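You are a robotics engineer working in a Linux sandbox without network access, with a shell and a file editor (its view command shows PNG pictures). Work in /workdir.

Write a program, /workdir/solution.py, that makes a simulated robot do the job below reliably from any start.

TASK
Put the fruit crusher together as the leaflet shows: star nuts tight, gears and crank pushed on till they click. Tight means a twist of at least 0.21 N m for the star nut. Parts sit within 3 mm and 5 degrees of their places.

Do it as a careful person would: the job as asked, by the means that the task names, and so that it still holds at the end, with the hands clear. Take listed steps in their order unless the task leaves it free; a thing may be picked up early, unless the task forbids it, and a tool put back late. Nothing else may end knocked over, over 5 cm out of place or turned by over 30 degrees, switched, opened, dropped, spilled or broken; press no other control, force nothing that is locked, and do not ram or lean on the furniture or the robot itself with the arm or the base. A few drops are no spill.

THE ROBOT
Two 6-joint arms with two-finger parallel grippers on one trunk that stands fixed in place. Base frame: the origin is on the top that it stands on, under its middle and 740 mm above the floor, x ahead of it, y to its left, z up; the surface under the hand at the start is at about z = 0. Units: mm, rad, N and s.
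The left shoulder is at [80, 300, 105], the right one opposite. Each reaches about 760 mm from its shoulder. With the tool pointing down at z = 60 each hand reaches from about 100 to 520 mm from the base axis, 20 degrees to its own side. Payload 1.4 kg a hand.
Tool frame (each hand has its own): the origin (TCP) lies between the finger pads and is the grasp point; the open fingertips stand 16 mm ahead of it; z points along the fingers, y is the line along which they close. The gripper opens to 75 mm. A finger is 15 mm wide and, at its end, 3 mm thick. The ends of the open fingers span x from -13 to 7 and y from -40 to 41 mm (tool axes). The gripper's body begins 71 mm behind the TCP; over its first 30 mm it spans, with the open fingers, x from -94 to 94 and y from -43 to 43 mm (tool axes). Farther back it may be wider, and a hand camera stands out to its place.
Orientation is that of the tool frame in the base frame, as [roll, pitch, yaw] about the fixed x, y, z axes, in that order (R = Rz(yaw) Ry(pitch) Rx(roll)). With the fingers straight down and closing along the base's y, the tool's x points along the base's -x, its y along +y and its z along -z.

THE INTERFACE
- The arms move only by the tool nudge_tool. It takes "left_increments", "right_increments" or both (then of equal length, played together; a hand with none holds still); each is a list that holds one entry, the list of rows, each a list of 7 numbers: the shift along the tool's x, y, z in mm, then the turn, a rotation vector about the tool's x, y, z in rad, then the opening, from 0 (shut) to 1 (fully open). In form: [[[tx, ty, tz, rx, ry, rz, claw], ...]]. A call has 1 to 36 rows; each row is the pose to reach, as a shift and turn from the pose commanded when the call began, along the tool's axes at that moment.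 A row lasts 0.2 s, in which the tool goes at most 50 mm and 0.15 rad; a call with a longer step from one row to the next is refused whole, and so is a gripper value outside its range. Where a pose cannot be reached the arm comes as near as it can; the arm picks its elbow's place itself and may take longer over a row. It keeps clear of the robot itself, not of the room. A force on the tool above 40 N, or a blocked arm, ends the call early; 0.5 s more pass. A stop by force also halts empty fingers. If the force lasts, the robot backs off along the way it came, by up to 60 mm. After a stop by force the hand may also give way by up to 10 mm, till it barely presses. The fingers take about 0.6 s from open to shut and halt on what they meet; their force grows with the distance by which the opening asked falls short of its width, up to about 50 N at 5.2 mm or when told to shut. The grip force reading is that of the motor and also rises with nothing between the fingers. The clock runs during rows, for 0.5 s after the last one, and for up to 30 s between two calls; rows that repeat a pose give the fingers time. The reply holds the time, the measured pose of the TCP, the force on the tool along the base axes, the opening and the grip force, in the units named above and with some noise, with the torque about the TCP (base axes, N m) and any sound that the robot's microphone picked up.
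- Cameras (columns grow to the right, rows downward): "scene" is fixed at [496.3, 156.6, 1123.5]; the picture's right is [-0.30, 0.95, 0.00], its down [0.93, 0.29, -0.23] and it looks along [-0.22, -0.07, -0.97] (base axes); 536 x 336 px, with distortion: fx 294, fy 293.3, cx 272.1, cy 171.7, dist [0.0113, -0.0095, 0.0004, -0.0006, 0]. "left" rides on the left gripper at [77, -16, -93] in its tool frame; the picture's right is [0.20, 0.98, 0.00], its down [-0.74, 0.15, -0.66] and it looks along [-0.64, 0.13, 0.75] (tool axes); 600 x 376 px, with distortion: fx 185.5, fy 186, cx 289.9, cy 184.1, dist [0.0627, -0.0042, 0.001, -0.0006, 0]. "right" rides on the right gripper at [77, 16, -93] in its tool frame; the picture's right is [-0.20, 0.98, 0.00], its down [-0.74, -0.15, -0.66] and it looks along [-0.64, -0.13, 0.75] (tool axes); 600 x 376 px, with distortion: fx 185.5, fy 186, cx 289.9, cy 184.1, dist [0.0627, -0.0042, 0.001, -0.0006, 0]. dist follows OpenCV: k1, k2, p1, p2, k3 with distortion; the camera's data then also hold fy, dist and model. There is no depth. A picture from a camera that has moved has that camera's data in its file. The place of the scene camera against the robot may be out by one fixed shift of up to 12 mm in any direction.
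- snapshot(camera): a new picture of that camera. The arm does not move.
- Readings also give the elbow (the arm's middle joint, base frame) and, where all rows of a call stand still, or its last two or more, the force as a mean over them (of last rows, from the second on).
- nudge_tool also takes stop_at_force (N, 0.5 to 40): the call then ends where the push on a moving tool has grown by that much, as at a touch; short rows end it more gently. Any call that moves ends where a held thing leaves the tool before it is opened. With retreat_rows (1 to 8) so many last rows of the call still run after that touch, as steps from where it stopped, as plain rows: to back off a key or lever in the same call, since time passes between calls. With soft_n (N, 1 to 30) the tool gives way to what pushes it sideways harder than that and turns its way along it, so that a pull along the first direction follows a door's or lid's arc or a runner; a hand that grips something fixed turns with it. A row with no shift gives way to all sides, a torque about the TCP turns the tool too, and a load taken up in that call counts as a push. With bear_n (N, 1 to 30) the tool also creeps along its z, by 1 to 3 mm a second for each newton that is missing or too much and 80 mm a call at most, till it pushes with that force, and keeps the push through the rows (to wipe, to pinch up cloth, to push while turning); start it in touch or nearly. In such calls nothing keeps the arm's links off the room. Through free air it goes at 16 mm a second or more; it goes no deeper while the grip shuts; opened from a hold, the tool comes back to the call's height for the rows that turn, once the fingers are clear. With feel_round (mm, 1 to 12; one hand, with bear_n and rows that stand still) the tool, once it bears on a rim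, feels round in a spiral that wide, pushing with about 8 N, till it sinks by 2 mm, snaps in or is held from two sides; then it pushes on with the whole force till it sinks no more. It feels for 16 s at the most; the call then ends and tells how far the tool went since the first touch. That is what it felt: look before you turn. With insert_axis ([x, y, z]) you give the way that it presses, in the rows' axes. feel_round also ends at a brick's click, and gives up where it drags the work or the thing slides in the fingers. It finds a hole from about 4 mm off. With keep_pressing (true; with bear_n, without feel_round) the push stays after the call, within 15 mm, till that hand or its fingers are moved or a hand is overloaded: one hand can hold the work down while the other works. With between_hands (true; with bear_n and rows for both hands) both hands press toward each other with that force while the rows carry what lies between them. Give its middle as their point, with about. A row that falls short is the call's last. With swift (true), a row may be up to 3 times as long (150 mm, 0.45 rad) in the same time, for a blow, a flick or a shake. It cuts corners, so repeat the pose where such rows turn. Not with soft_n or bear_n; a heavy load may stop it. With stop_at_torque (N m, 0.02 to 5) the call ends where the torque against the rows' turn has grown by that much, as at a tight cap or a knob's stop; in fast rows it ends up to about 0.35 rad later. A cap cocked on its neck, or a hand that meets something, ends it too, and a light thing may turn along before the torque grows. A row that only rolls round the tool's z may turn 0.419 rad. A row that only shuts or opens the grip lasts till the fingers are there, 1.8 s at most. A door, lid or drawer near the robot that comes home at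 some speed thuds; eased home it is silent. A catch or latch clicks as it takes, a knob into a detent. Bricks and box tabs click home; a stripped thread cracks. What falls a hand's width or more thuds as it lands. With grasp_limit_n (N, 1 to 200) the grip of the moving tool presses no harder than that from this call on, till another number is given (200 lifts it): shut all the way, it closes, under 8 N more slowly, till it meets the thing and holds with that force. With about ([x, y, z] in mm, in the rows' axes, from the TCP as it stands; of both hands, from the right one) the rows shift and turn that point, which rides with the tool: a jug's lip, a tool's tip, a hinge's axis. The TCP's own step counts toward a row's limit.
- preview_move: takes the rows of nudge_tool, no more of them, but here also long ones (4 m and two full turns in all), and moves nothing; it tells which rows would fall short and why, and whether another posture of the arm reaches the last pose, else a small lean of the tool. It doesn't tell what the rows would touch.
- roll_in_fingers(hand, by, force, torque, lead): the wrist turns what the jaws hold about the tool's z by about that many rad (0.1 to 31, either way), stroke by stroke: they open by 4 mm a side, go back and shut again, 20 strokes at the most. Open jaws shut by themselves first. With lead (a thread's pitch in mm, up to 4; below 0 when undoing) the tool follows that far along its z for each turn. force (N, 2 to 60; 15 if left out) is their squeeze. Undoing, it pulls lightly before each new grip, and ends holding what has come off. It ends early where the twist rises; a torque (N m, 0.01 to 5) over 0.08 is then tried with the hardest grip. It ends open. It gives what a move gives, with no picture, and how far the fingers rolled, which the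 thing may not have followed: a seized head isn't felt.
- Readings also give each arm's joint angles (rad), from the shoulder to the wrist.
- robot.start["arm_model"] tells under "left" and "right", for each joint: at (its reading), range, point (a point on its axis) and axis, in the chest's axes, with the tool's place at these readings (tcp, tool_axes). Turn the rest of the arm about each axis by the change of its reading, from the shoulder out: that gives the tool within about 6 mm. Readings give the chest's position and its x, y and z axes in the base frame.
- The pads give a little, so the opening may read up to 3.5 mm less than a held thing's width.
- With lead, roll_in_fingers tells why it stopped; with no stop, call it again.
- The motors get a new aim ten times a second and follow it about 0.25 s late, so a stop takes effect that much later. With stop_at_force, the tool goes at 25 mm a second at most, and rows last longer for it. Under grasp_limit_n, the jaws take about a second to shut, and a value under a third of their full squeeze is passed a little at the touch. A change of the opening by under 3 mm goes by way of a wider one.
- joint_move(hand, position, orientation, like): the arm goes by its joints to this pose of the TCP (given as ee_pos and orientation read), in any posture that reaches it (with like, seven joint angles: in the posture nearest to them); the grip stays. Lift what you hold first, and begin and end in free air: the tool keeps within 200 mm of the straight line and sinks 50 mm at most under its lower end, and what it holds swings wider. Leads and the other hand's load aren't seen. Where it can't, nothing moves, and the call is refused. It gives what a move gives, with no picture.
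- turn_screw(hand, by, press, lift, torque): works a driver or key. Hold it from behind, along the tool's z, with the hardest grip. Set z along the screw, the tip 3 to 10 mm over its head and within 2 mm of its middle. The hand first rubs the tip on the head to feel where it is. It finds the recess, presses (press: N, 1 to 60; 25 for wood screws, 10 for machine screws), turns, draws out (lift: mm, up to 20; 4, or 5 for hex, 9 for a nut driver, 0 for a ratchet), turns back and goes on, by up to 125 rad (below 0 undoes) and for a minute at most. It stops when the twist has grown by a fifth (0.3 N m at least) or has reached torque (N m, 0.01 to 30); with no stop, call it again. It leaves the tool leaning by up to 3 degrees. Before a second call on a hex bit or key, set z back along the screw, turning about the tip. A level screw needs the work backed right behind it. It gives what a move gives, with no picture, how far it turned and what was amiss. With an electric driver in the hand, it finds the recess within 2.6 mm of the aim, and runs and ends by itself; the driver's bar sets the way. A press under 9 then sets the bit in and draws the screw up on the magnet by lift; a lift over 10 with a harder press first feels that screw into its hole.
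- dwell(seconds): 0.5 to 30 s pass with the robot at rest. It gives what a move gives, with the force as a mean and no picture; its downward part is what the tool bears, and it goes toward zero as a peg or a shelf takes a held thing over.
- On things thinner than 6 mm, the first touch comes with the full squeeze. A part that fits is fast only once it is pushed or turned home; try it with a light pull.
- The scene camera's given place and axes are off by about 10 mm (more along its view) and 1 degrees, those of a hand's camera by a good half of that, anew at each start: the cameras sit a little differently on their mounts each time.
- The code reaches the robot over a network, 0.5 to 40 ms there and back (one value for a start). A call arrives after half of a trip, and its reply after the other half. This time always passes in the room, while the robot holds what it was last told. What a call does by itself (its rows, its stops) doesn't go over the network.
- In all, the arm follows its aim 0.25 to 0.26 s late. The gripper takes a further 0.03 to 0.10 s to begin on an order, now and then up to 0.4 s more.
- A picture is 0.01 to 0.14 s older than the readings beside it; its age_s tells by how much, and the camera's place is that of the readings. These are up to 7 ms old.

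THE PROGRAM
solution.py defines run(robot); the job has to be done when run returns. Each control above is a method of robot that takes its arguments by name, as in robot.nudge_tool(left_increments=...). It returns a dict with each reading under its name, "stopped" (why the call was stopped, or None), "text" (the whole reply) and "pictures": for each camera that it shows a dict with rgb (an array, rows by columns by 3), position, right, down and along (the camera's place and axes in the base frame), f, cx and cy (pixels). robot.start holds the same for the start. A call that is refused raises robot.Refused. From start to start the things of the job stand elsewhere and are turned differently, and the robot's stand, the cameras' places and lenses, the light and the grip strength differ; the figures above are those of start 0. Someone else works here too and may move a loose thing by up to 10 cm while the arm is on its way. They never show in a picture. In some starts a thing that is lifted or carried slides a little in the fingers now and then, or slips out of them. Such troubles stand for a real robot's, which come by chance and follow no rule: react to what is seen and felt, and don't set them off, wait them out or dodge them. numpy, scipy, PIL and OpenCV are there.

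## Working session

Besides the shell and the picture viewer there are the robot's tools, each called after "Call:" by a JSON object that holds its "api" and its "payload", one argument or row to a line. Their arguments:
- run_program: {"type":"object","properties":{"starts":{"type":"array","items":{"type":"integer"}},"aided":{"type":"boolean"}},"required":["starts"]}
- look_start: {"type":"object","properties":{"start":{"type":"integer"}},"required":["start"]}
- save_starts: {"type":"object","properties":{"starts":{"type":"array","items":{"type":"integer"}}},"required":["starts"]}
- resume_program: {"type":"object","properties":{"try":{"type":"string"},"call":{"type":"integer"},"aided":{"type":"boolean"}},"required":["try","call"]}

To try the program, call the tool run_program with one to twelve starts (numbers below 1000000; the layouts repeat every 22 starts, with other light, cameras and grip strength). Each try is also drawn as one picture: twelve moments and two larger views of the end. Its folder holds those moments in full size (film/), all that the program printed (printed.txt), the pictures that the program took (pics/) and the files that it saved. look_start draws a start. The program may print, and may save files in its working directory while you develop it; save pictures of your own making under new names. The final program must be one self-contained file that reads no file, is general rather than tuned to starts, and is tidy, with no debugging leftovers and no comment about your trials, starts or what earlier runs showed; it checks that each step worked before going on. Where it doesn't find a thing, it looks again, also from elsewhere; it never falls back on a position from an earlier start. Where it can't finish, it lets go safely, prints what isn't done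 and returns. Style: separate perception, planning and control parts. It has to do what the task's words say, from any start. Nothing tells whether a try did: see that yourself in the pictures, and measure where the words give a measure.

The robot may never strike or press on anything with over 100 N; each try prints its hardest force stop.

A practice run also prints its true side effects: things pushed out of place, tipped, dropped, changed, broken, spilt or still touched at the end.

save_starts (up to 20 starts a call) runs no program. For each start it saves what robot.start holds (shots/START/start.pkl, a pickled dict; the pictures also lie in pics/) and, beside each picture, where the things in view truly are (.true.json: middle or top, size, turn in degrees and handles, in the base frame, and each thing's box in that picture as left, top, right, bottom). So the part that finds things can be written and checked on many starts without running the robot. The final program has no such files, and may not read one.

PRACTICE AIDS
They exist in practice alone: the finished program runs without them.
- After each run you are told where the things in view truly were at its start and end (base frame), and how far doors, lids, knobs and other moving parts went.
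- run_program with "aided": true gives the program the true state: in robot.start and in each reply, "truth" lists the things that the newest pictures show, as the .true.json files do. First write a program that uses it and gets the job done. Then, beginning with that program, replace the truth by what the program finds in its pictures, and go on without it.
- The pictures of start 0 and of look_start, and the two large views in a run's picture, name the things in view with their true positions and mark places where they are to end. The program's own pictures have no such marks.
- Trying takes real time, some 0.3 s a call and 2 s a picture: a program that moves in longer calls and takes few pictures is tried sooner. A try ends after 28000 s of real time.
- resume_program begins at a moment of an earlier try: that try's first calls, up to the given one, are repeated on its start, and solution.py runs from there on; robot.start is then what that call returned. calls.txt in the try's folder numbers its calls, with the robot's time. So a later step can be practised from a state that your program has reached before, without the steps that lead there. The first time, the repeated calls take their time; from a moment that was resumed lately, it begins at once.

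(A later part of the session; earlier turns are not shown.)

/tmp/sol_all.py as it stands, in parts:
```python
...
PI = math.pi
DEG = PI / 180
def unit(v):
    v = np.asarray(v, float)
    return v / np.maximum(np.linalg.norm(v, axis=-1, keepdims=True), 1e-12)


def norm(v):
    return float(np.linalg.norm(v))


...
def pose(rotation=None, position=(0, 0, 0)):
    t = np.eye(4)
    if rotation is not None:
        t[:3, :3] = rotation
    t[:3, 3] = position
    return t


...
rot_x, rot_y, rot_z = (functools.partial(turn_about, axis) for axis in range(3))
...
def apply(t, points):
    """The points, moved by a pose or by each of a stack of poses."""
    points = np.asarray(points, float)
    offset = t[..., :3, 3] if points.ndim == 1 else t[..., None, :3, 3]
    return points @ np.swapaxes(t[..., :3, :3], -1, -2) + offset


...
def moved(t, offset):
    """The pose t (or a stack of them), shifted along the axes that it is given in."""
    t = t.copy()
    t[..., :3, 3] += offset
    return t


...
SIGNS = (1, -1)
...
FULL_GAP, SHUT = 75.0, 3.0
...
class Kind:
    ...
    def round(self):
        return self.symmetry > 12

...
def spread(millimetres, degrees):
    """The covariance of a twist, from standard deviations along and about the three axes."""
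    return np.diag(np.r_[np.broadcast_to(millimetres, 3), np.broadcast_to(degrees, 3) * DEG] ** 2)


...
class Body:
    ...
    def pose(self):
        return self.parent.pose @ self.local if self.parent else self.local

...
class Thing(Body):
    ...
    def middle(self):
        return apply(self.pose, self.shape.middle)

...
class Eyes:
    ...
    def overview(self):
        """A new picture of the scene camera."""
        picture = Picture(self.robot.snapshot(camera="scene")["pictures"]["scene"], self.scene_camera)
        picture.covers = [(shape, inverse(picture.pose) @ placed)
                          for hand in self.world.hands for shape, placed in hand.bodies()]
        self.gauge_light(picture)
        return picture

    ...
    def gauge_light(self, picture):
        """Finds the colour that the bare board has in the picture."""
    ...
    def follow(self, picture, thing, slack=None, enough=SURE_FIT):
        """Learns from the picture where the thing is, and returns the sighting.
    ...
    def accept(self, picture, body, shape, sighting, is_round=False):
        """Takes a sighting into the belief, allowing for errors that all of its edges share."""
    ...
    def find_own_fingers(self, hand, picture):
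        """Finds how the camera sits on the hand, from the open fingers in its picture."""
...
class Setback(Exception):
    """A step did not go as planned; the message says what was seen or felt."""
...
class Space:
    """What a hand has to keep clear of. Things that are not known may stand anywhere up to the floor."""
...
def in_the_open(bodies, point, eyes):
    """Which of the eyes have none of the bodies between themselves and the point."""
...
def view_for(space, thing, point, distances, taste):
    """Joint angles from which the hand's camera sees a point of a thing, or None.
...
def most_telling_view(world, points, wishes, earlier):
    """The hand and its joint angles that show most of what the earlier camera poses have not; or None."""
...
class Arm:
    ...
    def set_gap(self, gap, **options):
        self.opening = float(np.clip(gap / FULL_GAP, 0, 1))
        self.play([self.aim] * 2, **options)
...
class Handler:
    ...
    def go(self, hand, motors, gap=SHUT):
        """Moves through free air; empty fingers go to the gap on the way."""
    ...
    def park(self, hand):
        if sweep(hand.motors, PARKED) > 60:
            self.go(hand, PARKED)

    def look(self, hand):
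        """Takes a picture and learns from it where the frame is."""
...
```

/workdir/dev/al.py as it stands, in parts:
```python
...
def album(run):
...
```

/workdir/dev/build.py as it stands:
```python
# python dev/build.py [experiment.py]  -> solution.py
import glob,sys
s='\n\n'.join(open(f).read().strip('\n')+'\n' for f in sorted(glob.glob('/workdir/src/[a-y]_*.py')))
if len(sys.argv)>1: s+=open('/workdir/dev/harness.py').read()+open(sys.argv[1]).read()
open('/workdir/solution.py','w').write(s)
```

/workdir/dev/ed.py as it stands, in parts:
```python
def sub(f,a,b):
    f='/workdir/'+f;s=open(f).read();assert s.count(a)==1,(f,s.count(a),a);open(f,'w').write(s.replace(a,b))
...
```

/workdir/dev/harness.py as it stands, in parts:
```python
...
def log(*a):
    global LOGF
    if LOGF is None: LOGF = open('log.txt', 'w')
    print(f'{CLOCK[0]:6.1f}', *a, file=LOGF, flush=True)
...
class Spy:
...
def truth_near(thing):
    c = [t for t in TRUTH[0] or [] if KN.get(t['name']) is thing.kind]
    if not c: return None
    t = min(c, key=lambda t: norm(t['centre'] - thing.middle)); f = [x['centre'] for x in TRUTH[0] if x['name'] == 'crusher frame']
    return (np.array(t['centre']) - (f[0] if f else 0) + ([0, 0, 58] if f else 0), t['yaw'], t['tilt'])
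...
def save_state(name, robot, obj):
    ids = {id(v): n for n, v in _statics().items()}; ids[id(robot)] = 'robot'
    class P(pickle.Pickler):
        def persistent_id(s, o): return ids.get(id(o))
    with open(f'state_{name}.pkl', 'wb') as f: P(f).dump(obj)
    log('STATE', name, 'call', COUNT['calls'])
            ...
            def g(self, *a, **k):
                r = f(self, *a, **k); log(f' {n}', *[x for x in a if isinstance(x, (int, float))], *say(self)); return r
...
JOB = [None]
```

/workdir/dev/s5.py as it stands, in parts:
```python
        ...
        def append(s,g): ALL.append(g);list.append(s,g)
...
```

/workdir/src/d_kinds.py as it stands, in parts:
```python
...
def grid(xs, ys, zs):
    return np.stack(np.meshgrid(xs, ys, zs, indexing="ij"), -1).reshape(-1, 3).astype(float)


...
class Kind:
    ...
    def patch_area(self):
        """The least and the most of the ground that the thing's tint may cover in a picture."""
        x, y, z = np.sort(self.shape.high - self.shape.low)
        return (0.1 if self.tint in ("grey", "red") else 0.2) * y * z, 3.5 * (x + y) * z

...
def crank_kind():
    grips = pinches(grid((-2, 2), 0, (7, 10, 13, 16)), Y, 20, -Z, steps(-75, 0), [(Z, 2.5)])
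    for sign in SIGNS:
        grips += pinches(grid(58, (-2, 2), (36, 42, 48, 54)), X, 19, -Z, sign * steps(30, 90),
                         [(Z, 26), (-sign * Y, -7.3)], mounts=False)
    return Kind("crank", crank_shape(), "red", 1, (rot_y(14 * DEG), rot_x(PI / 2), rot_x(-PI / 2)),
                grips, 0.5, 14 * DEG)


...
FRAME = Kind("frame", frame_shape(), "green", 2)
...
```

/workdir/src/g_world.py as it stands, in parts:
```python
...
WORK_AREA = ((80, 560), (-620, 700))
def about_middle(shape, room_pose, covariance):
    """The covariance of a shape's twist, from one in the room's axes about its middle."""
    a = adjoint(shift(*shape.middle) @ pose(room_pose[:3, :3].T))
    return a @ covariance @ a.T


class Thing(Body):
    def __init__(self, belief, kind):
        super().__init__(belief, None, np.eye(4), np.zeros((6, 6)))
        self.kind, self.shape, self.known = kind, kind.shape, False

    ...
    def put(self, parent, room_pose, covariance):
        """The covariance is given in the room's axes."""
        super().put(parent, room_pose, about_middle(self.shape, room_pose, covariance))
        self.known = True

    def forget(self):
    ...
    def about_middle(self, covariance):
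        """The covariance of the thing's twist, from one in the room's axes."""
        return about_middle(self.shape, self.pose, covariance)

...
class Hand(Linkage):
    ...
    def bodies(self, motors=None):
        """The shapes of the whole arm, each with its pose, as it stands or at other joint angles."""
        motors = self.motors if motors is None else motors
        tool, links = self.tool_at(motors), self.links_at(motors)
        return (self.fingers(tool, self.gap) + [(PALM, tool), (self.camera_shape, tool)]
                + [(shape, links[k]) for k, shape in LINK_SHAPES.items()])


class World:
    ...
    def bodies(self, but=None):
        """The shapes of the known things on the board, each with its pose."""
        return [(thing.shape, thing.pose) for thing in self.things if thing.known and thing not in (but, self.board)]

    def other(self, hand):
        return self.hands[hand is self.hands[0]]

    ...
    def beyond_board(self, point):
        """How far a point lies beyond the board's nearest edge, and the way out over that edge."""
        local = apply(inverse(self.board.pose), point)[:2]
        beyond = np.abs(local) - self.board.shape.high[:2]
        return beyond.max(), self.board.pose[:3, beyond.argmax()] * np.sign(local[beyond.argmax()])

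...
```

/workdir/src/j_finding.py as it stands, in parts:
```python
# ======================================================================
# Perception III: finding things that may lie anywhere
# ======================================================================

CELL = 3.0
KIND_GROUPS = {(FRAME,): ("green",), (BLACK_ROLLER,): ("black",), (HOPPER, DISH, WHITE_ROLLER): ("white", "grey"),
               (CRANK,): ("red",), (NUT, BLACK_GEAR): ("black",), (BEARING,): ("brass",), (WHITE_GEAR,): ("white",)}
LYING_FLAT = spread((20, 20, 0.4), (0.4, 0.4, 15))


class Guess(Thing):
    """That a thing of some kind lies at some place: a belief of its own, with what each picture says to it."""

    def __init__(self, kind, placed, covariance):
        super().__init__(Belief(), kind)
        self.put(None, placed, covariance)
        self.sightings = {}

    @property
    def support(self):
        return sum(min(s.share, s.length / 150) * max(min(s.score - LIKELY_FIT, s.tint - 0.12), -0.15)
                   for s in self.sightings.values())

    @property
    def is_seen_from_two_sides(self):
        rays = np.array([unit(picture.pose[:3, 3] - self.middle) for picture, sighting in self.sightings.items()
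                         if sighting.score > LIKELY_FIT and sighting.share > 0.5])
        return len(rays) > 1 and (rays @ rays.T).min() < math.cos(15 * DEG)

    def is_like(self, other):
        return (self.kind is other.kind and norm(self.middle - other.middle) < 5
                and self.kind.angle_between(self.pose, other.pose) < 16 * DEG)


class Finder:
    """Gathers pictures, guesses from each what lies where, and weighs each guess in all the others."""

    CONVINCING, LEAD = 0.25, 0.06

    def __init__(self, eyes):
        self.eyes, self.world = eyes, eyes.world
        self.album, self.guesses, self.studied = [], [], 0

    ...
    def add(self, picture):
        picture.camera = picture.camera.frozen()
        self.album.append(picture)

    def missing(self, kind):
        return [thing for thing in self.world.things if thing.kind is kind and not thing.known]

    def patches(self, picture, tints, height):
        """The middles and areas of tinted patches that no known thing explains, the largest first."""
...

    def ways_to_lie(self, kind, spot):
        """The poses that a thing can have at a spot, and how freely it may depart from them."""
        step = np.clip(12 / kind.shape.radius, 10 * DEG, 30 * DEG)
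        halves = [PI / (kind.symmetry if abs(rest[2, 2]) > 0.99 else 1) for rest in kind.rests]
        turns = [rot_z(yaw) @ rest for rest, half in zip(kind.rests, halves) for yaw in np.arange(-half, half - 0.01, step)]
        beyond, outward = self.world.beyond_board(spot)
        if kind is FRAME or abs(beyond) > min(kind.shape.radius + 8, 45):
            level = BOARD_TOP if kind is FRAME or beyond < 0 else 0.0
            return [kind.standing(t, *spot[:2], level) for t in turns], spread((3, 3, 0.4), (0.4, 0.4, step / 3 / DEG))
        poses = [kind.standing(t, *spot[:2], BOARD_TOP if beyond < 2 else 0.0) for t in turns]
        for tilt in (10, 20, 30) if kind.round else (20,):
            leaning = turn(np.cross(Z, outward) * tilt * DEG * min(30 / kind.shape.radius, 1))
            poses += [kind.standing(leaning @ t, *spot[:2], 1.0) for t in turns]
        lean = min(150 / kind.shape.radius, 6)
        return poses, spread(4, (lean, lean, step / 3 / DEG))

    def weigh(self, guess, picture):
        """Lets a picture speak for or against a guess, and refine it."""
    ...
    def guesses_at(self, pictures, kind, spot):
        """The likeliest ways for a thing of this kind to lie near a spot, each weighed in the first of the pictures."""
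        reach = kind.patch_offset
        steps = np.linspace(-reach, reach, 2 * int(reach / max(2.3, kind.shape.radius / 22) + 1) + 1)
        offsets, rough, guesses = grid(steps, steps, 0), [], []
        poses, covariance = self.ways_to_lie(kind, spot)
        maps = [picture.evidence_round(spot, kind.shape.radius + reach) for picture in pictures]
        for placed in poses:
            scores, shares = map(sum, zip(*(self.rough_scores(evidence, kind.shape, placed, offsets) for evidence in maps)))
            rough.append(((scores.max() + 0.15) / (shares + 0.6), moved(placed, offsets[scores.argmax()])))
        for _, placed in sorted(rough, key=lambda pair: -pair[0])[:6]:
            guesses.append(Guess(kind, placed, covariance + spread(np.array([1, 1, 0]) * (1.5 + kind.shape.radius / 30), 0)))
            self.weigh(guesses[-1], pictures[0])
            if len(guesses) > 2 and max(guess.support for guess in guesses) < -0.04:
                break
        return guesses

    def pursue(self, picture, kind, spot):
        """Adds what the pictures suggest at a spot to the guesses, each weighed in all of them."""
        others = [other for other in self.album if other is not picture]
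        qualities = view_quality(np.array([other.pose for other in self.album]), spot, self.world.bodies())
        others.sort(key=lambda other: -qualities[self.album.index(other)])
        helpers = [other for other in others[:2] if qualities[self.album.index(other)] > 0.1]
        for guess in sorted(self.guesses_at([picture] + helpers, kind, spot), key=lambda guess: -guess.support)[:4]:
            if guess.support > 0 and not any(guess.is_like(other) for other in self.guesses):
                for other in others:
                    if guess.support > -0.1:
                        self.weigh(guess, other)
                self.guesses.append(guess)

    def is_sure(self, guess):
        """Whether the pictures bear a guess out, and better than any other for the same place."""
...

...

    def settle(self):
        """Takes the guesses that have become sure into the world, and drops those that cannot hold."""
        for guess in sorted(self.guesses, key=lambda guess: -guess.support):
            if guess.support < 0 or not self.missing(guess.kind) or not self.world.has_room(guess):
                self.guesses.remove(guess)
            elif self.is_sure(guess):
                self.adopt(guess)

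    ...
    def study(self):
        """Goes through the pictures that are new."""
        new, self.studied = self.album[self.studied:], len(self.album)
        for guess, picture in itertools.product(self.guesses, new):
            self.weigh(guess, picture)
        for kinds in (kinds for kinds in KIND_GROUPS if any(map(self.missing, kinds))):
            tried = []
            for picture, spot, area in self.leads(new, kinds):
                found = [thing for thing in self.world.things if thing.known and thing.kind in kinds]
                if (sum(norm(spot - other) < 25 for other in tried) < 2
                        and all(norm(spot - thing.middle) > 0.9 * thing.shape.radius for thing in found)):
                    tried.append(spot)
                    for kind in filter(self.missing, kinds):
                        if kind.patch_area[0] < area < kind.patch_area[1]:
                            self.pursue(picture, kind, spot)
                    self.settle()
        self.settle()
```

```bash
cd /workdir/dev; cat harness.py xfull.py xsurvey.py xsweep.py s5.py al.py par.sh
```

```text
# ---------------------------------------------------------------- development harness
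import pickle, time, traceback, os
np.set_printoptions(precision=1, suppress=True, linewidth=200)
LOGF = None
def log(*a):
    global LOGF
    if LOGF is None: LOGF = open('log.txt', 'w')
    print(f'{CLOCK[0]:6.1f}', *a, file=LOGF, flush=True)
LIMIT = [2600, 4500]; T0 = time.time(); CLOCK = [0.0]; COUNT = {'calls': 0, 'pics': 0}; TRUTH = [None]
class Spy:
    def __init__(s, robot): s.robot = robot; s.start = robot.start; s.Refused = robot.Refused; s.f = open('replies.pkl', 'wb'); pickle.dump(('start', {}, robot.start), s.f); s.last = robot.start
    def __getattr__(s, name):
        def call(**kw):
            if CLOCK[0] > LIMIT[0] or time.time() - T0 > LIMIT[1]: raise SystemError('time cap')
            r = getattr(s.robot, name)(**kw); COUNT['calls'] += 1
            if name == 'snapshot': COUNT['pics'] += 1; TRUTH[0] = r.get('truth')
            else: s.last = r
            CLOCK[0] = r.get('clock', CLOCK[0])
            keep = dict(r)
            if 'pictures' in r: keep['pictures'] = {k: dict(p, rgb=cv2.imencode('.png', p['rgb'], [cv2.IMWRITE_PNG_COMPRESSION, 1])[1]) for k, p in r['pictures'].items()}
            pickle.dump((name, kw, keep), s.f); s.f.flush()
            odd = [l for l in r['text'].split('\n') if not l.startswith(('clock', 'left', 'right', 'chest', 'taken'))]
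            if odd or r['stopped']: log(f"   #{COUNT['calls']} {name}:", r['stopped'], *odd)
            return r
        return call
def tw(a, b): return to_twist(inverse(a) @ b) * [1, 1, 1, 1 / DEG, 1 / DEG, 1 / DEG]
def overlay(picture, shape, placed, covers, name, text):
    c = Contour(picture, shape, placed, covers, 1200)
    mid = c.pixels.mean(0) if len(c.pixels) else picture.size / 2
    half = int(np.clip(1.25 * np.abs(c.pixels - mid).max() if len(c.pixels) else 200, 30, 200)); sc = 160 / half
    M = np.array([[sc, 0, 160 - sc * mid[0]], [0, sc, 160 - sc * mid[1]]])
    im = cv2.warpAffine(((picture.image / 255).clip(0, 1) ** .65 * 255).astype(np.uint8)[:, :, ::-1].copy(), M, (320, 320), flags=cv2.INTER_CUBIC)
    for p in c.pixels @ M[:, :2].T + M[:, 2]: cv2.circle(im, (int(p[0] + .5), int(p[1] + .5)), 0, (255, 255, 0), -1)
    cv2.putText(im, text, (3, 14), 0, .45, (0, 255, 255), 1); os.makedirs('ov', exist_ok=True); cv2.imwrite(f'ov/{name}.jpg', im)
_follow = Eyes.follow; _sight = Eyes.sight; SIGHTS = []
def sight(self, *a, **k): SIGHTS.append(_sight(self, *a, **k)); return SIGHTS[-1]
def follow(self, picture, thing, *a, **k):
    m = shift(*thing.shape.middle); e = thing.pose @ m; cam = picture.pose; SIGHTS.clear(); s = _follow(self, picture, thing, *a, **k)
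    if s.length > 0:
        n = thing.kind.name.split()[-1]; d = cam @ s.placed @ m; who = [h.name[0] for h in self.world.hands if h.camera is picture.camera]
        log(f"   p{COUNT['pics']}{''.join(who)} {n} e{s.edges:.2f} t{s.tint:.2f} sh{s.share:.2f} len{s.length:.0f} d", d[:3, 3] - e[:3, 3], rotation_vector(d @ inverse(e)) / DEG, '' if s is SIGHTS[0] else f'WIDE from {SIGHTS[0].score:.2f}', '' if s.seen else 'UNSEEN')
        if thing.kind is not FRAME or s.score < .5 or COUNT['pics'] < 12: overlay(picture, thing.shape, s.placed, self.covers(picture, thing), f"{COUNT['pics']:03d}_{n}", f"p{COUNT['pics']} {n} {s.edges:.2f} {s.tint:.2f}")
    return s
Eyes.sight = sight; Eyes.follow = follow
KN = {'pulp dish': DISH, 'bearing': BEARING, 'long-shafted roller': WHITE_ROLLER, 'short-shafted roller': BLACK_ROLLER, 'hopper': HOPPER, 'star nut': NUT, 'white gear': WHITE_GEAR, 'black gear': BLACK_GEAR, 'crank': CRANK}
def pose_from_truth(t):
    n = t['name']; k = KN[n]; c = t['centre']; yaw = t['yaw'] * DEG; tilt = t['tilt']; R = rot_z(yaw)
    if 'roller' in n: R = R @ rot_x(-PI / 2)
    elif n in ('pulp dish', 'hopper'): R = R @ rot_z(-PI / 2)
    elif n == 'crank': R = R @ (rot_y(14 * DEG) if tilt < 45 else rot_x(PI / 2))
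    elif n == 'bearing' and tilt > 45: R = R @ (rot_y(PI / 2) if t['foot_top_z'][1] - t['foot_top_z'][0] < 21 else rot_x(PI / 2))
    elif n == 'star nut': R = R @ rot_x(tilt * DEG) @ rot_z(.19)
    elif 'gear' in n: R = rot_y(tilt * DEG * (1 if c[0] > 330 else -1)) @ R
    return moved(R, np.array(c) - apply(R, k.shape.middle))
def truth_near(thing):
    c = [t for t in TRUTH[0] or [] if KN.get(t['name']) is thing.kind]
    if not c: return None
    t = min(c, key=lambda t: norm(t['centre'] - thing.middle)); f = [x['centre'] for x in TRUTH[0] if x['name'] == 'crusher frame']
    return (np.array(t['centre']) - (f[0] if f else 0) + ([0, 0, 58] if f else 0), t['yaw'], t['tilt'])
def put_truth(p, t):
    T = pose_from_truth(t); flat = t['tilt'] in (0, 90, 180)
    p.put(None, T, spread((1.5, 1.5, .3 if flat else 1.5), (.3, .3, 3) if flat else 4)); p.inspected = True
def truth_start(J, truth):
    W = J.world; tr = {t['name']: t for t in truth}; F = tr['crusher frame']['centre']
    W.board.put(None, shift(*tr['crusher board']['centre'][:2], 12), spread((2, 2, .01), (.01, .01, .2))); W.frame.put(None, shift(F[0], F[1], 12), spread((.3, .3, .05), (.03, .03, .1)))
    for t in truth:
        if t['name'] in KN: put_truth([p for p in J.parts if p.kind is KN[t['name']] and not p.known][0], t)
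    for p in J.parts:
        if not p.known: p.put(None, shift(500, -600 + 60 * J.parts.index(p), 0), spread(1, 1)); p.inspected = True
    J.scout.has_surveyed = True
def short_trace():
    import sys; t, e, tb = sys.exc_info(); return ' > '.join(f'{f.name}:{f.lineno}' for f in traceback.extract_tb(tb)[1:]) + f' {t.__name__} {e}'
def guarded(main):
    def run(robot):
        t0 = time.process_time()
        try: main(Spy(robot))
        except Exception: print(short_trace()); log(traceback.format_exc())
        print(f"clock {CLOCK[0]:.0f} cpu {time.process_time() - t0:.0f}", COUNT)
    return run
# ---- checkpoints for resume_program
def _statics():
    S = {}
    for n, v in list(globals().items()):
        if isinstance(v, (type, Kind, Shape)): S[n] = v
        if isinstance(v, Kind):
            S[n + '.shape'] = v.shape
            for i, g in enumerate(v.grips): S[f'{n}.g{i}'] = g
    return S
def save_state(name, robot, obj):
    ids = {id(v): n for n, v in _statics().items()}; ids[id(robot)] = 'robot'
    class P(pickle.Pickler):
        def persistent_id(s, o): return ids.get(id(o))
    with open(f'state_{name}.pkl', 'wb') as f: P(f).dump(obj)
    log('STATE', name, 'call', COUNT['calls'])
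def load_state(path, robot):
    S = _statics(); S['robot'] = robot
    class U(pickle.Unpickler):
        def persistent_load(s, n): return S[n]
    obj = U(open(path, 'rb')).load()
    if hasattr(type(robot.robot), 'sync'): robot.robot.sync(obj[0] if isinstance(obj, tuple) else obj)
    return obj
def traced(cls, names, say):
    for n in names:
        def make(f, n):
            def g(self, *a, **k):
                r = f(self, *a, **k); log(f' {n}', *[x for x in a if isinstance(x, (int, float))], *say(self)); return r
            return g
        if n in vars(cls): setattr(cls, n, make(vars(cls)[n], n))
def fit_say(F):
    r = F.handler.robot.last; n = F.hand.name
    return (inverse(F.frame.pose) @ F.part.pose)[:3, 3] - F.seat.local[:3, 3], rotation_vector(inverse(F.frame.pose) @ F.part.pose @ inverse(F.goal)) / DEG, 'F', np.array(r[n + '_wrist_force']), 'gap', F.hand.gap, truth_near(F.part)
for c in [v for v in list(globals().values()) if isinstance(v, type) and issubclass(v, Fitting)]: traced(c, 'align poise push bring_home'.split(), fit_say)
traced(Tightening, 'strokes wrench'.split(), lambda T: (f'out {T.out:.1f} twist {T.twist:.2f} gap {T.hand.gap} rise {T.rise:.1f} angle {T.stroke.angle / DEG:.0f} F', T.arm.force, (inverse(T.tool()) @ T.hand.tool.pose)[:3, 3]))
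_choose = Job.choose; _recover = Job.recover; _take = Handler.take; _settle = Arm.settle; _advance = Job.advance
def choose(J, seat):
    hop, part = _choose(J, seat); T = hop.target @ hop.grip.tool
    log('==', seat.name, hop.hand.name, 'held' if hop.hand.held else 'lies', part.middle, 'grip', hop.grip.tool[:3, 2], hop.grip.tool[:3, 3], 'final' if hop.final else 'rest', T[:3, 3], T[:3, 2], round(hop.cost, 1), f'cpu{time.process_time():.0f}'); return hop, part
def recover(J, e): log('!! SETBACK', e, short_trace()); _recover(J, e)
def take(H, hop, part): _take(H, hop, part); log(' took gap', hop.hand.gap, 'inhand', tw(inverse(hop.grip.tool), part.local), truth_near(part))
def settle(A, *a, **k):
    n = COUNT['calls']; m = _settle(A, *a, **k); log(f'   settle {m:.1f} in', COUNT['calls'] - n); return m
def advance(J, seat):
    had = seat.part; _advance(J, seat); i = J.seats.index(seat)
    if seat.done: log('DONE', i, seat.name, tw(seat.nearest(seat.part.local), seat.part.local), truth_near(seat.part), frame_truth()); save_state(i, J.robot, J)
    elif seat.part and not had and seat.kind is NUT: save_state(f'{i}n', J.robot, J)
def frame_truth(): return [(t['centre'][:2], t['yaw']) for t in TRUTH[0] or [] if t['name'] == 'crusher frame']
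def survey_log(S):
    W = S.world; tr = S.handler.robot.start.get('truth') or []; F = [t['centre'] for t in tr if t['name'] == 'crusher frame']; d = (np.array(F[0]) - W.frame.middle) * [1, 1, 0] if F else np.zeros(3)
    for th in W.things:
        c = [t for t in tr if KN.get(t['name']) is th.kind or t['name'] == 'crusher ' + th.kind.name]; o = ''
        if c:
            t = min(c, key=lambda t: norm(t['centre'] - th.middle)); o = th.middle + d - t['centre']
            if t['name'] in KN: o = o, round(th.kind.angle_between(pose_from_truth(t), th.pose) / DEG), t['tilt']
        log('SURVEY', th.kind.name, th.known, th.middle, th.pose[2, :3], o)
Job.choose = choose; Job.recover = recover; Handler.take = take; Arm.settle = settle; Job.advance = advance
JOB = [None]
def main(robot):
    JOB[0] = Job(robot); JOB[0].run()
run = guarded(main)
def main(robot):
    J = JOB[0] = Job(robot); J.persist(J.scout.survey, lambda: J.scout.has_surveyed)
run = guarded(main)
def main(robot):
    J = JOB[0] = Job(robot); S = J.scout; S.find_frame(); S.find_board(); F = Finder(S.eyes); add = F.add
    def add2(p): p.number = COUNT['pics']; p.truth = TRUTH[0]; add(p); log('view', p.pose[:3, 3], p.pose[:3, 2], f'cpu{time.process_time():.0f}')
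    F.add = add2
    hints = S.hints(F); log('hints', np.array(hints)[:, :2].round().tolist())
    for hand in J.world.hands: S.calibrate(F, hand)
    for _ in range(11): S.look_further(F, hints)
    del F.add
    for p in F.album: p.image = None
    save_state('a', robot, (J, F))
run = guarded(main)
from al import *
verbose=len(sys.argv)>2
for n in sys.argv[1].split(','):
    J,F,truth=album(n if '_' in n else f'019_start{n}');ALL=[];AD=[]
    class L(list):
        def append(s,g): ALL.append(g);list.append(s,g)
    NP=[0];pu=F.pursue;F.pursue=lambda *a:(NP.append(1),pu(*a))
    F.guesses=L();ad=F.adopt;F.adopt=lambda g:(AD.append(g),ad(g));t0=time.time();F.study();got=[];relate(J,truth)
    print('== start',n,f'{time.time()-t0:.0f}s',len(NP),'pursuits',len(ALL),'guesses; least true support',min(g.support for g in AD).round(2))
    for th in J.parts:
        if th.known:
            ok,v,t=verdict(th,truth);got+=[id(t)]*ok
            if not ok or norm(th.middle-t['mid'])>3.5 or verbose: print('  ok ' if ok else '  BAD',th.kind.name,th.middle.round(),v)
    for t in truth:
        if id(t) not in got:
            print('  MISSED',t['name'],t['centre'],t['tilt'])
            for g in sorted([g for g in ALL if norm(g.middle-t['mid'])<g.shape.radius+10],key=lambda g:-g.support)[:2]: print('     ',g.kind.name,f'{g.support:.2f}',g.is_seen_from_two_sides,verdict(g,truth)[1],say(g))
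    for g in ALL:
        ok,v,t=verdict(g,truth)
        if verbose or not ok and g.support>.2 and (norm(g.middle-t['mid'])>t['kind'].shape.radius): print('   g',g.kind.name,g.middle.round(),f'{g.support:.2f}',v,say(g))
# loads a sweep:  J,F,truth = album('019_start3')
from rp import *
exec(open('/workdir/dev/harness.py').read())
class Rb:
    robot=None
def album(run):
    R=replies(run);shots=[r[2] for r in R[1:] if r[0]=='snapshot'];rb=Rb();rb.start=R[0][2]
    J,F=load_state(f'/workdir/runs/{run}/state_a.pkl',rb);truth=[]
    for p in F.album: p.image=Picture(shot(shots[p.number-1])[1],None).image
    for T in [p.truth for p in F.album[::-1]]+[rb.start['truth']]:
        for t in T:
            if t['name'] in KN and not any(u['name']==t['name'] and (t['name'] not in('bearing','star nut') or np.allclose(u['centre'],t['centre'],atol=5)) for u in truth): truth.append(t)
    relate(J,truth)
    return J,F,truth
def relate(J,truth):
    rb=J.robot
    Fc=[t['centre'] for t in rb.start['truth'] if t['name']=='crusher frame'][0];fr=J.world.frame.pose
    if fr[0,0]<0: fr=fr@rot_z(PI)
    M=fr@inverse(shift(Fc[0],Fc[1],12))
    for t in truth: t['pose']=M@pose_from_truth(t);t['mid']=apply(M,t['centre']);t['kind']=KN[t['name']]
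def verdict(g,truth):
    t=min(truth,key=lambda t:norm(t['mid']-g.middle)+30*(t['kind'] is not g.kind));d=g.middle-t['mid']
    if t['kind'] is not g.kind or norm(d)>9: return False,f"FALSE near {t['name']} {norm(d):.0f}",t
    a=g.kind.angle_between(g.pose,t['pose'])/DEG;flat=t['tilt']<3 or g.kind is CRANK and t['tilt']<20 or g.kind.round
    da=a if flat else abs(math.acos(np.clip(g.pose[2,2],-1,1))/DEG-t['tilt'])
    return (da<20 or g.kind is NUT and t['tilt']<3 and g.pose[2,2]>.97),f"d {d.round(1)} a {da:.0f} tilt {t['tilt']:.0f}",t
def say(g): return ' '.join(f"{p.number}:{s.edges*100:.0f}/{s.tint*100:.0f}"+(f"s{s.share*10:.0f}" if s.share<.9 else '') for p,s in g.sightings.items())
#!/bin/bash
# par.sh script args... : one process per argument, two at a time
export OMP_NUM_THREADS=1 OPENBLAS_NUM_THREADS=1
s=$1; shift; rm -f /tmp/par_*.txt
printf '%s\n' "$@" | xargs -P2 -I{} sh -c "timeout 280 python $s {} > /tmp/par_{}.txt 2>&1"
for a in "$@"; do cat /tmp/par_$a.txt; done
```

```bash
cd /workdir/dev; cat ed.py; python - <<'E'
from ed import *
f='src/p_scout.py'
open('/workdir/'+f,'w').write('''# ======================================================================
# Control IV: searching the work area
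# ======================================================================

class Scout:
    """Moves the cameras about till things are found."""

    MOST_VIEWS, FIRST_SWEEP = 20, 7

    def __init__(self, handler):
        self.handler, self.world, self.eyes, self.has_surveyed = handler, handler.world, handler.eyes, False

    def look_from(self, hand, motors):
        self.handler.park(self.world.other(hand))
        self.handler.go(hand, motors)
        picture = self.handler.look(hand)
        self.eyes.follow(picture, self.world.board)
        return picture

    def look_further(self, finder, hints):
        view = most_telling_view(self.world, *finder.wishes(hints), [picture.pose for picture in finder.album])
        if not view:
            raise Setback("there is no place to look from")
        finder.add(self.look_from(*view))

    def search(self, finder, things, hints):
        """Goes on looking till the things are known, or there is little hope."""
        finder.study()
        for _ in range(self.MOST_VIEWS):
            if not all(thing.known for thing in things):
                self.look_further(finder, hints)
                finder.study()
        finder.settle(forced=True)

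    def find_again(self, things):
        if not all(thing.known for thing in things):
            with Finder(self.eyes) as finder:
                self.search(finder, things, finder.hints(self.eyes.overview()))

    def find_frame(self):
        """The scene camera shows where the frame stands; if not, the hands' cameras seek it."""
        for hand in self.world.hands:
            self.handler.park(hand)
        finder, picture, frame = Finder(self.eyes), self.eyes.overview(), self.world.frame
        guesses = [guess for spot, area in finder.patches(picture, ["green"], 70.0)[:2] if area > FRAME.patch_area[0]
                   for guess in finder.guesses_at([picture], FRAME, spot) if guess.sightings]
        best = max(guesses, key=lambda guess: guess.sightings[picture].score, default=None)
        if best and best.sightings[picture].seen:
            frame.put(None, best.pose, LYING_FLAT)
            self.eyes.accept(picture, frame, FRAME.shape, best.sightings[picture])
        self.find_again([frame])
        if not frame.known:
            raise Setback("the frame is nowhere to be seen")

    def find_board(self):
        """The frame stands on the board."""
        board, picture = self.world.board, self.eyes.overview()
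        board.put(None, moved(board.pose, (self.world.frame.middle - board.middle) * Y), spread((8, 8, 0.05), (0.02, 0.02, 1)))
        self.eyes.gauge_light(picture)
        self.eyes.follow(picture, board, board.about_middle(spread((25, 25, 0.01), (0.01, 0.01, 2))), 1.0)

    def calibrate(self, finder, hand):
        """Learns from the frame how an arm and its camera truly stand."""
        frame = self.world.frame
        self.handler.arms[hand].set_gap(FULL_GAP)
        self.eyes.find_own_fingers(hand, self.eyes.picture(hand))
        for side in ((-0.3, hand.side, 1.2), (-1, 0.2 * hand.side, 1.5), (0.2, 0.5 * hand.side, 1.5)):
            space = Space(self.world, hand, other_arm=False, floor=self.world.unseen_height)
            motors = view_for(space, frame, frame.middle, (200, 260), lambda views: 3 * np.arccos(views @ unit(side)))
            if motors is not None:
                finder.add(self.look_from(hand, motors))

    def survey(self):
        """Finds the frame, the board and all the parts."""
        self.find_frame()
        self.find_board()
        with Finder(self.eyes) as finder:
            hints = finder.hints(self.eyes.overview())
            for hand in self.world.hands:
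                self.calibrate(finder, hand)
            for _ in range(self.FIRST_SWEEP):
                self.look_further(finder, hints)
            self.search(finder, self.world.things, hints)
        self.has_surveyed = True
''')
f='src/j_finding.py'
sub(f,'''    def ways_to_lie(self''','''    def hints(self, overview):
        """Where the scene camera shows something that is tinted like a missing thing."""
        return [spot for kinds, tints in KIND_GROUPS.items() for spot, area in self.patches(overview, tints, 22.0)
                if any(self.missing(kind) and kind.patch_area[0] < area < kind.patch_area[1] for kind in kinds)]

    def wishes(self, hints):
        """Points to look at, and how much each is wished for: hints and guesses most, and where a thing last was."""
        cells = grid(np.arange(*WORK_AREA[0], 40) + 20, np.arange(*WORK_AREA[1], 40) + 20, 22)
        points = np.vstack([cells, *hints])
        wishes = np.array([np.clip((110 - self.world.beyond_board(point)[0]) / 80, 0.03, 1) for point in points])
        wishes[len(cells):] *= 15
        for shape, placed in self.world.bodies():
            wishes *= np.linalg.norm((points - apply(placed, shape.middle))[:, :2], axis=1) > shape.radius / 2
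            wishes *= in_the_open([(shape, placed)], apply(placed, shape.middle) + 2000 * Z, points)
        places = [thing.middle * (1, 1, 0) + 22 * Z for thing in self.world.things if thing.was_known and not thing.known]
        for place in places:
            wishes *= 1 + 6 * (np.linalg.norm(points - place, axis=1) < 120)
        spots = [(place, 60) for place in places]
        for guess in self.guesses:
            ends = apply(guess.pose, guess.shape.middle + np.outer(SIGNS, guess.shape.high - guess.shape.middle) / 2)
            spots += [(end * (1, 1, 0) + 22 * Z, 150 * min(guess.support, 0.3)) for end in ends]
        points, wishes = np.vstack([points, *(spot for spot, _ in spots)]), np.r_[wishes, [wish for _, wish in spots]]
        return points[wishes > 0], wishes[wishes > 0]

    def ways_to_lie(self''')
sub(f,'''        for _, placed in sorted(rough, key=lambda pair: -pair[0])[:6]:
            guesses.append(Guess(kind, placed, covariance + spread(np.array([1, 1, 0]) * (1.5 + kind.shape.radius / 30), 0)))
            self.weigh(guesses[-1], pictures[0])
''','''        for _, placed in sorted(rough, key=lambda pair: -pair[0]):
            if sum(guess.pose[2, :3] @ placed[2, :3] > 0.7 for guess in guesses) >= 1 + 5 // len(kind.rests) or len(guesses) > 8:
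                continue
            guesses.append(Guess(kind, placed, covariance + spread(np.array([1, 1, 0]) * (1.5 + kind.shape.radius / 30), 0)))
            self.weigh(guesses[-1], pictures[0])
''')
sub(f,'''    def pursue(self, picture, kind, spot):
        """Adds what the pictures suggest at a spot to the guesses, each weighed in all of them."""''','''    def pursue(self, picture, kind, spot, helpers):
        """Adds to the guesses what a picture, with so many others, suggests at a spot; each is weighed in all."""''')
sub(f,"for other in others[:2] if","for other in others[:helpers] if")
sub(f,"key=lambda guess: -guess.support)[:4]:","key=lambda guess: -guess.support)[:5]:")
sub(f,'''    def settle(self):
        """Takes the guesses that have become sure into the world, and drops those that cannot hold."""''','''    def challenge(self, guess):
        """Seeks other ways for the thing to lie at a guess's place, in the pictures that show it best."""
        pictures = sorted(guess.sightings, key=lambda picture: -guess.sightings[picture].length)
        for picture in pictures[:2 * (len(guess.kind.rests) > 1)]:
            self.pursue(picture, guess.kind, guess.middle, 0)
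        self.challenged.append(guess.middle)

    def settle(self, forced=False):
        """Takes the guesses that have become sure into the world, and drops those that cannot hold."""
        for guess in sorted(self.guesses, key=lambda guess: -guess.support):
            if self.is_sure(guess) and all(norm(guess.middle - place) > 15 for place in self.challenged):
                self.challenge(guess)''')
sub(f,"            elif self.is_sure(guess):","            elif self.is_sure(guess) or forced and guess.support > self.CONVINCING / 2:")
sub(f,"self.album, self.guesses, self.studied = [], [], 0","self.album, self.guesses, self.challenged, self.studied = [], [], [], 0")
sub(f,'''                if (sum(norm(spot - other) < 25 for other in tried) < 2
                        and all(norm(spot - thing.middle) > 0.9 * thing.shape.radius for thing in found)):
''','''                tries = sum(norm(spot - other) < 25 for other in tried)
                if tries < 3 and all(norm(spot - thing.middle) > 0.9 * thing.shape.radius for thing in found):
''')
sub(f,"self.pursue(picture, kind, spot)\n","self.pursue(picture, kind, spot, 2 * (tries == 1))\n")
f='src/g_world.py'
sub(f,"self.kind, self.shape, self.known = kind, kind.shape, False","self.kind, self.shape, self.known, self.was_known = kind, kind.shape, False, False")
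sub(f,"        self.known = True\n","        self.known = self.was_known = True\n")
f='src/d_kinds.py'
sub(f,"(rot_y(14 * DEG), rot_x(PI / 2), rot_x(-PI / 2))","(rot_y(14 * DEG), np.eye(4), rot_x(PI / 2), rot_x(-PI / 2))")
E
cat rp.py | head -20; cat load.py; sed -i 's/F.guesses=L();/F.challenged=[];F.guesses=L();/' s5.py; ./par.sh s5.py 5 14 9 12 2 18
```

```text
def sub(f,a,b):
    f='/workdir/'+f;s=open(f).read();assert s.count(a)==1,(f,s.count(a),a);open(f,'w').write(s.replace(a,b))
def cut(f,a,b,new):
    f='/workdir/'+f;s=open(f).read();assert s.count(a)==1,(f,s.count(a),a);i=s.index(a);j=s.index(b,i) if b else len(s);open(f,'w').write(s[:i]+new+s[j:])
# replies of a run:  from rp import *;  R=replies('010_start8')
from load import *
def replies(run):
    f=open(f'/workdir/runs/{run}/replies.pkl','rb');R=[]
    while True:
        try: R.append(pickle.load(f))
        except EOFError: return R
def shot(r):
    k,p=list(r['pictures'].items())[0];p=dict(p)
    if p['rgb'].ndim<3: p['rgb']=cv2.imdecode(p['rgb'],1)
    return k,p
def show(R,a,b):
    for i in range(a,min(b,len(R))):
        n,kw,r=R[i]
        if n=='snapshot': print(i,'pic',kw['camera']);continue
        h=kw.get('hand') or [k for k in kw if 'incr' in k][0].split('_')[0]
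        print(i,n[:5],h[0],len(kw.get(h+'_increments',[[]])[0]),r['clock'],np.array(r[h+'_ee_pos']),np.array(r[h+'_joint angles'])[[0,1,3,4,5,6]],'F',r[h+'_wrist_force'],r[h+'_ft_torque'],r[h+'_finger_gap'],r['stopped'] or '')
if __name__=='__main__': show(replies(sys.argv[1]),int(sys.argv[2]),int(sys.argv[3]))
import glob,sys,pickle,time,json,os
_src=''.join(open(f).read() for f in sorted(glob.glob('/workdir/src/[a-y]_*.py')))
open('/tmp/sol_all.py','w').write(_src)
exec(compile(_src,'/tmp/sol_all.py','exec'))
sys.path.insert(0,'/workdir/dev')
from mont import montage,gam
np.set_printoptions(precision=2,suppress=True,linewidth=200)
== start 5 39s 70 pursuits 65 guesses; least true support 0.41
  MISSED hopper [301.0, -384.0, 46.0] 0
      hopper 0.16 True d [ 0.6  0.3 -0.3] a 0 tilt 0 19:63/60s8 13:57/36s8
  MISSED black gear [515.0, 317.0, 16.0] 18
      black gear 0.49 False d [0.7 2.6 0.4] a 5 tilt 18 15:79/83 17:80/79s4
      black gear 0.10 False FALSE near black gear 9 15:57/53 17:50/38s4
== start 14 30s 41 pursuits 59 guesses; least true support 0.37
  MISSED crank [121.0, 478.0, 11.0] 88
      crank 0.46 True FALSE near crank 23 22:55/56 14:50/87 18:54/75s6 19:53/73
      crank 0.41 True d [ 1.4  0.6 -1.2] a 8 tilt 88 22:60/76 14:51/87 18:48/73s7
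== start 9 31s 50 pursuits 46 guesses; least true support 0.38
  MISSED bearing [513.0, 100.0, 17.0] 0
      bearing 0.45 False d [-0.6  0.8  0.1] a 2 tilt 0 7:77/59 5:70/49s6 6:63/32s5 15:53/86s4
      bearing 0.08 False d [-6.2  2.3  6.1] a 97 tilt 0 7:49/57 5:58/49s7 6:34/49s5
  MISSED hopper [409.0, -343.0, 46.0] 0
      hopper 0.15 True FALSE near hopper 10 13:56/37s8 16:53/47 17:62/64s4 18:60/60s3 22:46/30
      hopper -0.17 False FALSE near hopper 17 18:51/58s4 16:38/34 13:38/17s8
== start 12 40s 57 pursuits 58 guesses; least true support 0.33
  MISSED bearing [135.0, 35.0, 17.0] 0
      bearing 0.21 False d [-0.3 -0.6 -0.9] a 0 tilt 0 15:71/59
      bearing 0.08 False d [-0.2 -0.6 -0.8] a 176 tilt 0 15:60/39
  MISSED star nut [229.0, 430.0, 24.0] 0
      star nut 0.29 False d [-1.9  2.5 -4. ] a 7 tilt 0 21:82/75
      star nut 0.24 False FALSE near star nut 12 21:74/75 13:59/6s5
== start 2 39s 60 pursuits 41 guesses; least true support 0.4
  ok  white roller [202. 309.  31.] d [-0.8  3.4 -1.4] a 1 tilt 90
  MISSED star nut [357.0, 468.0, 24.0] 0
      star nut 0.17 True d [-0.4  0.8 -1.4] a 4 tilt 0 20:63/39 17:65/44 13:44/24s8
      star nut -0.11 False d [ 4.   4.  -1.2] a 180 tilt 0 20:52/44 17:33/7
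  MISSED star nut [132.0, 511.0, 12.0] 0
      star nut 0.19 True d [-2.3  1.9 -1.8] a 2 tilt 0 16:55/50 17:60/55s9
== start 18 35s 58 pursuits 66 guesses; least true support 0.56
  ok  star nut [513. 510.  13.] d [ 2.2  1.4 -2.4] a 0 tilt 69
  MISSED white gear [445.0, 196.0, 22.0] 0
      white gear 0.13 True d [ 0.6  0.1 -0.3] a 4 tilt 0 19:63/53 15:65/50 14:76/9 22:81/1 9:90/29s5 5:86/-19s8 6:88/16s3
      white gear -0.11 False d [ 2.7 -4.9 -1. ] a 180 tilt 0 15:52/45 19:34/15
  MISSED star nut [98.0, 441.0, 12.0] 180
      star nut 0.22 False d [-0.2  0.1 -1.6] a 0 tilt 180 16:71/60
      star nut 0.01 False FALSE near star nut 11 16:52/35
```

```bash
cd /workdir/dev; export OMP_NUM_THREADS=1 OPENBLAS_NUM_THREADS=1; python - <<'E'
from ed import *
f='dev/harness.py'
sub(f,"; p.inspected = True\ndef truth_start","\ndef truth_start")
sub(f,"spread(1, 1)); p.inspected = True","spread(1, 1))")
sub(f,"JOB = [None]","""JOB = [None]
_survey = Scout.survey; _further = Scout.look_further; _again = Scout.find_again; _adopt = Finder.adopt
def survey(S):
    _survey(S); survey_log(S); print(f"survey {CLOCK[0]:.0f}s pics {COUNT['pics']} cpu {time.process_time():.0f} unknown", [t.kind.name for t in S.world.things if not t.known]); save_state('s', S.handler.robot, JOB[0])
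def look_further(S, F, hints):
    _further(S, F, hints); p = F.album[-1]; p.number = COUNT['pics']
    log('view', p.pose[:3, 3], p.pose[:3, 2], f'cpu{time.process_time():.0f}', [t.kind.name for t in S.world.things if not t.known] if F.studied else '', [(g.kind.name, g.middle.round().tolist(), round(g.support, 2)) for g in sorted(F.guesses, key=lambda g: -g.support)[:4]])
def adopt(F, g):
    th = F.missing(g.kind)[0]; _adopt(F, g); log('adopt', g.kind.name, g.middle, g.pose[2, :3], round(g.support, 2), len(g.sightings), truth_near(th))
Scout.survey = survey; Scout.look_further = look_further; Finder.adopt = adopt""")
sub(f,"tr = S.handler.robot.start.get('truth') or []; F =","tr = all_truth(S.handler.robot); F =")
sub(f,"def survey_log(S):","""SEEN = []
def all_truth(robot):
    out = []
    for T in SEEN[::-1] + [robot.start.get('truth') or []]:
        for t in T:
            if not any(u['name'] == t['name'] and (t['name'] not in ('bearing', 'star nut') or np.allclose(u['centre'], t['centre'], atol=5)) for u in out): out.append(t)
    return out
def survey_log(S):""")
sub(f,"TRUTH[0] = r.get('truth')","TRUTH[0] = r.get('truth'); SEEN.append(TRUTH[0] or [])")
sub(f,"log('SURVEY', th.kind.name","log('SURVEY' + ' ODD' * (isinstance(o, tuple) and (norm(o[0]) > 12 or o[1] > 20)), th.kind.name")
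E
cat xmock.py mock.py; python build.py xmock.py && timeout 500 python mock.py 13 | tail -20; python build.py xsurvey.py
```

```text
def main(robot):
    J = JOB[0] = Job(robot); truth_start(J, robot.start['truth']); J.run()
run = guarded(main)
# crash test: perfect arms, perception bypassed.  python dev/mock.py 13
import sys,pickle,json,os,numpy as np
G={'__name__':'sol'};sys.modules['sol']=type(sys)('sol');G=sys.modules['sol'].__dict__
exec(compile(open('/workdir/solution.py').read(),'/workdir/solution.py','exec'),G);globals().update({k:v for k,v in G.items() if not k.startswith('__')})
WORLD=[None];_init=World.__init__
def init(s): _init(s);WORLD[0]=s
World.__init__=init
G['fit_shape']=lambda picture,shape,expected,*a,**k: Sighting(expected,np.diag([10,10,10,1e4,1e4,1e4.__float__()]),np.zeros(6),.8,.8,.8,200.)
G['overlay']=lambda *a:None
for v in G.values():
    if isinstance(v,Kind): v.weight=0
class Mock:
    class Refused(Exception): pass
    def __init__(s,n):
        s.start=pickle.load(open(f'/workdir/shots/{n}/start.pkl','rb'));s.start['truth']=json.load(open(f'/workdir/shots/{n}/pics/000_scene.true.json'))['things']
        s.C={h:pose(Rotation.from_euler('xyz',s.start[h+'_orientation']).as_matrix(),s.start[h+'_ee_pos']) for h in SIDES};s.t=0;s.q={h:backward(SIDES[h],s.C[h]) for h in SIDES};s.gap={h:75. for h in SIDES};s.op={h:1. for h in SIDES}
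    def sync(s,J):
        WORLD[0]=J.world
        for hand,arm in J.handler.arms.items(): h=hand.name;s.C[h]=forward(hand.side,arm.aim);s.q[h]=hand.motors.copy();s.gap[h]=hand.gap;s.op[h]=arm.opening
    def read(s):
        r={k:v for k,v in s.start.items() if k!='pictures'};r.update(stopped=None,text='clock',clock=s.t)
        for h in SIDES:
            r[h+'_ee_pos']=forward(SIDES[h],s.q[h])[:3,3].tolist();r[h+'_joint angles']=np.insert(s.q[h],2,0).tolist();r[h+'_finger_gap']=s.gap[h]
        return r
    def joint_move(s,hand,position,orientation): s.C[hand]=pose(Rotation.from_euler('xyz',orientation).as_matrix(),position);s.t+=1;return s.read()
    def dwell(s,seconds): s.t+=seconds;return s.read()
    def snapshot(s,camera): return {'pictures':{camera:s.start['pictures'][camera]},'text':'taken','stopped':None,'truth':s.start['truth']}
    def nudge_tool(s,**kw):
        for h in SIDES:
            if h+'_increments' not in kw: continue
            rows=kw[h+'_increments'][0];assert len(rows)<=36;P=np.eye(4)
            for r in rows:
                D=from_twist(np.array(r[:6]));d,a=difference(P,D);k=3 if kw.get('swift') else 1;assert d<=50*k and a<=.15*k and 0<=r[6]<=1,'step';P=D
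                q=backward(SIDES[h],s.C[h]@D);assert ((q>JOINT_LOW)&(q<JOINT_HIGH)).all(),('reach',q)
                s.q[h]=np.clip(s.q[h],q-OWN_DROOP-FRICTION_LAG,q-OWN_DROOP+FRICTION_LAG)
            s.C[h]=s.C[h]@P;s.t+=.2*len(rows)+.5
            if r[6]>0: s.gap[h]=75*r[6]+(2.2 if kw.get('swift') else 0)
            elif s.op[h]>0:
                hand=[x for x in WORLD[0].hands if x.name==h][0];T=hand.tool.pose
                c=[(difference(T,t.pose@S@g.tool),g.width) for t in WORLD[0].things if t.known and t.kind.grips and norm(t.middle-T[:3,3])<130 for S in t.kind.symmetries for g in t.kind.grips]
                s.gap[h]=max(min(c,key=lambda x:x[0][0]+50*x[0][1])[1]-.8,0) if c else 0
            s.op[h]=r[6]
        return s.read()
for c in (ClickFitting,NutFitting):
    def mk(f):
        def g(s):
            f(s)
            if isinstance(s,ClickFitting): s.push(0,0,3)
            return True
        return g
    c.bring_home=mk(c.bring_home)
Tightening.twist=property(lambda s: .6 if s.out==0 else .1)
os.makedirs('/tmp/mock',exist_ok=True);os.chdir('/tmp/mock')
for n in sys.argv[1:]: G['run'](Mock(int(n)))
The fruit crusher is put together.
clock 826 cpu 39 {'calls': 415, 'pics': 105}
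```

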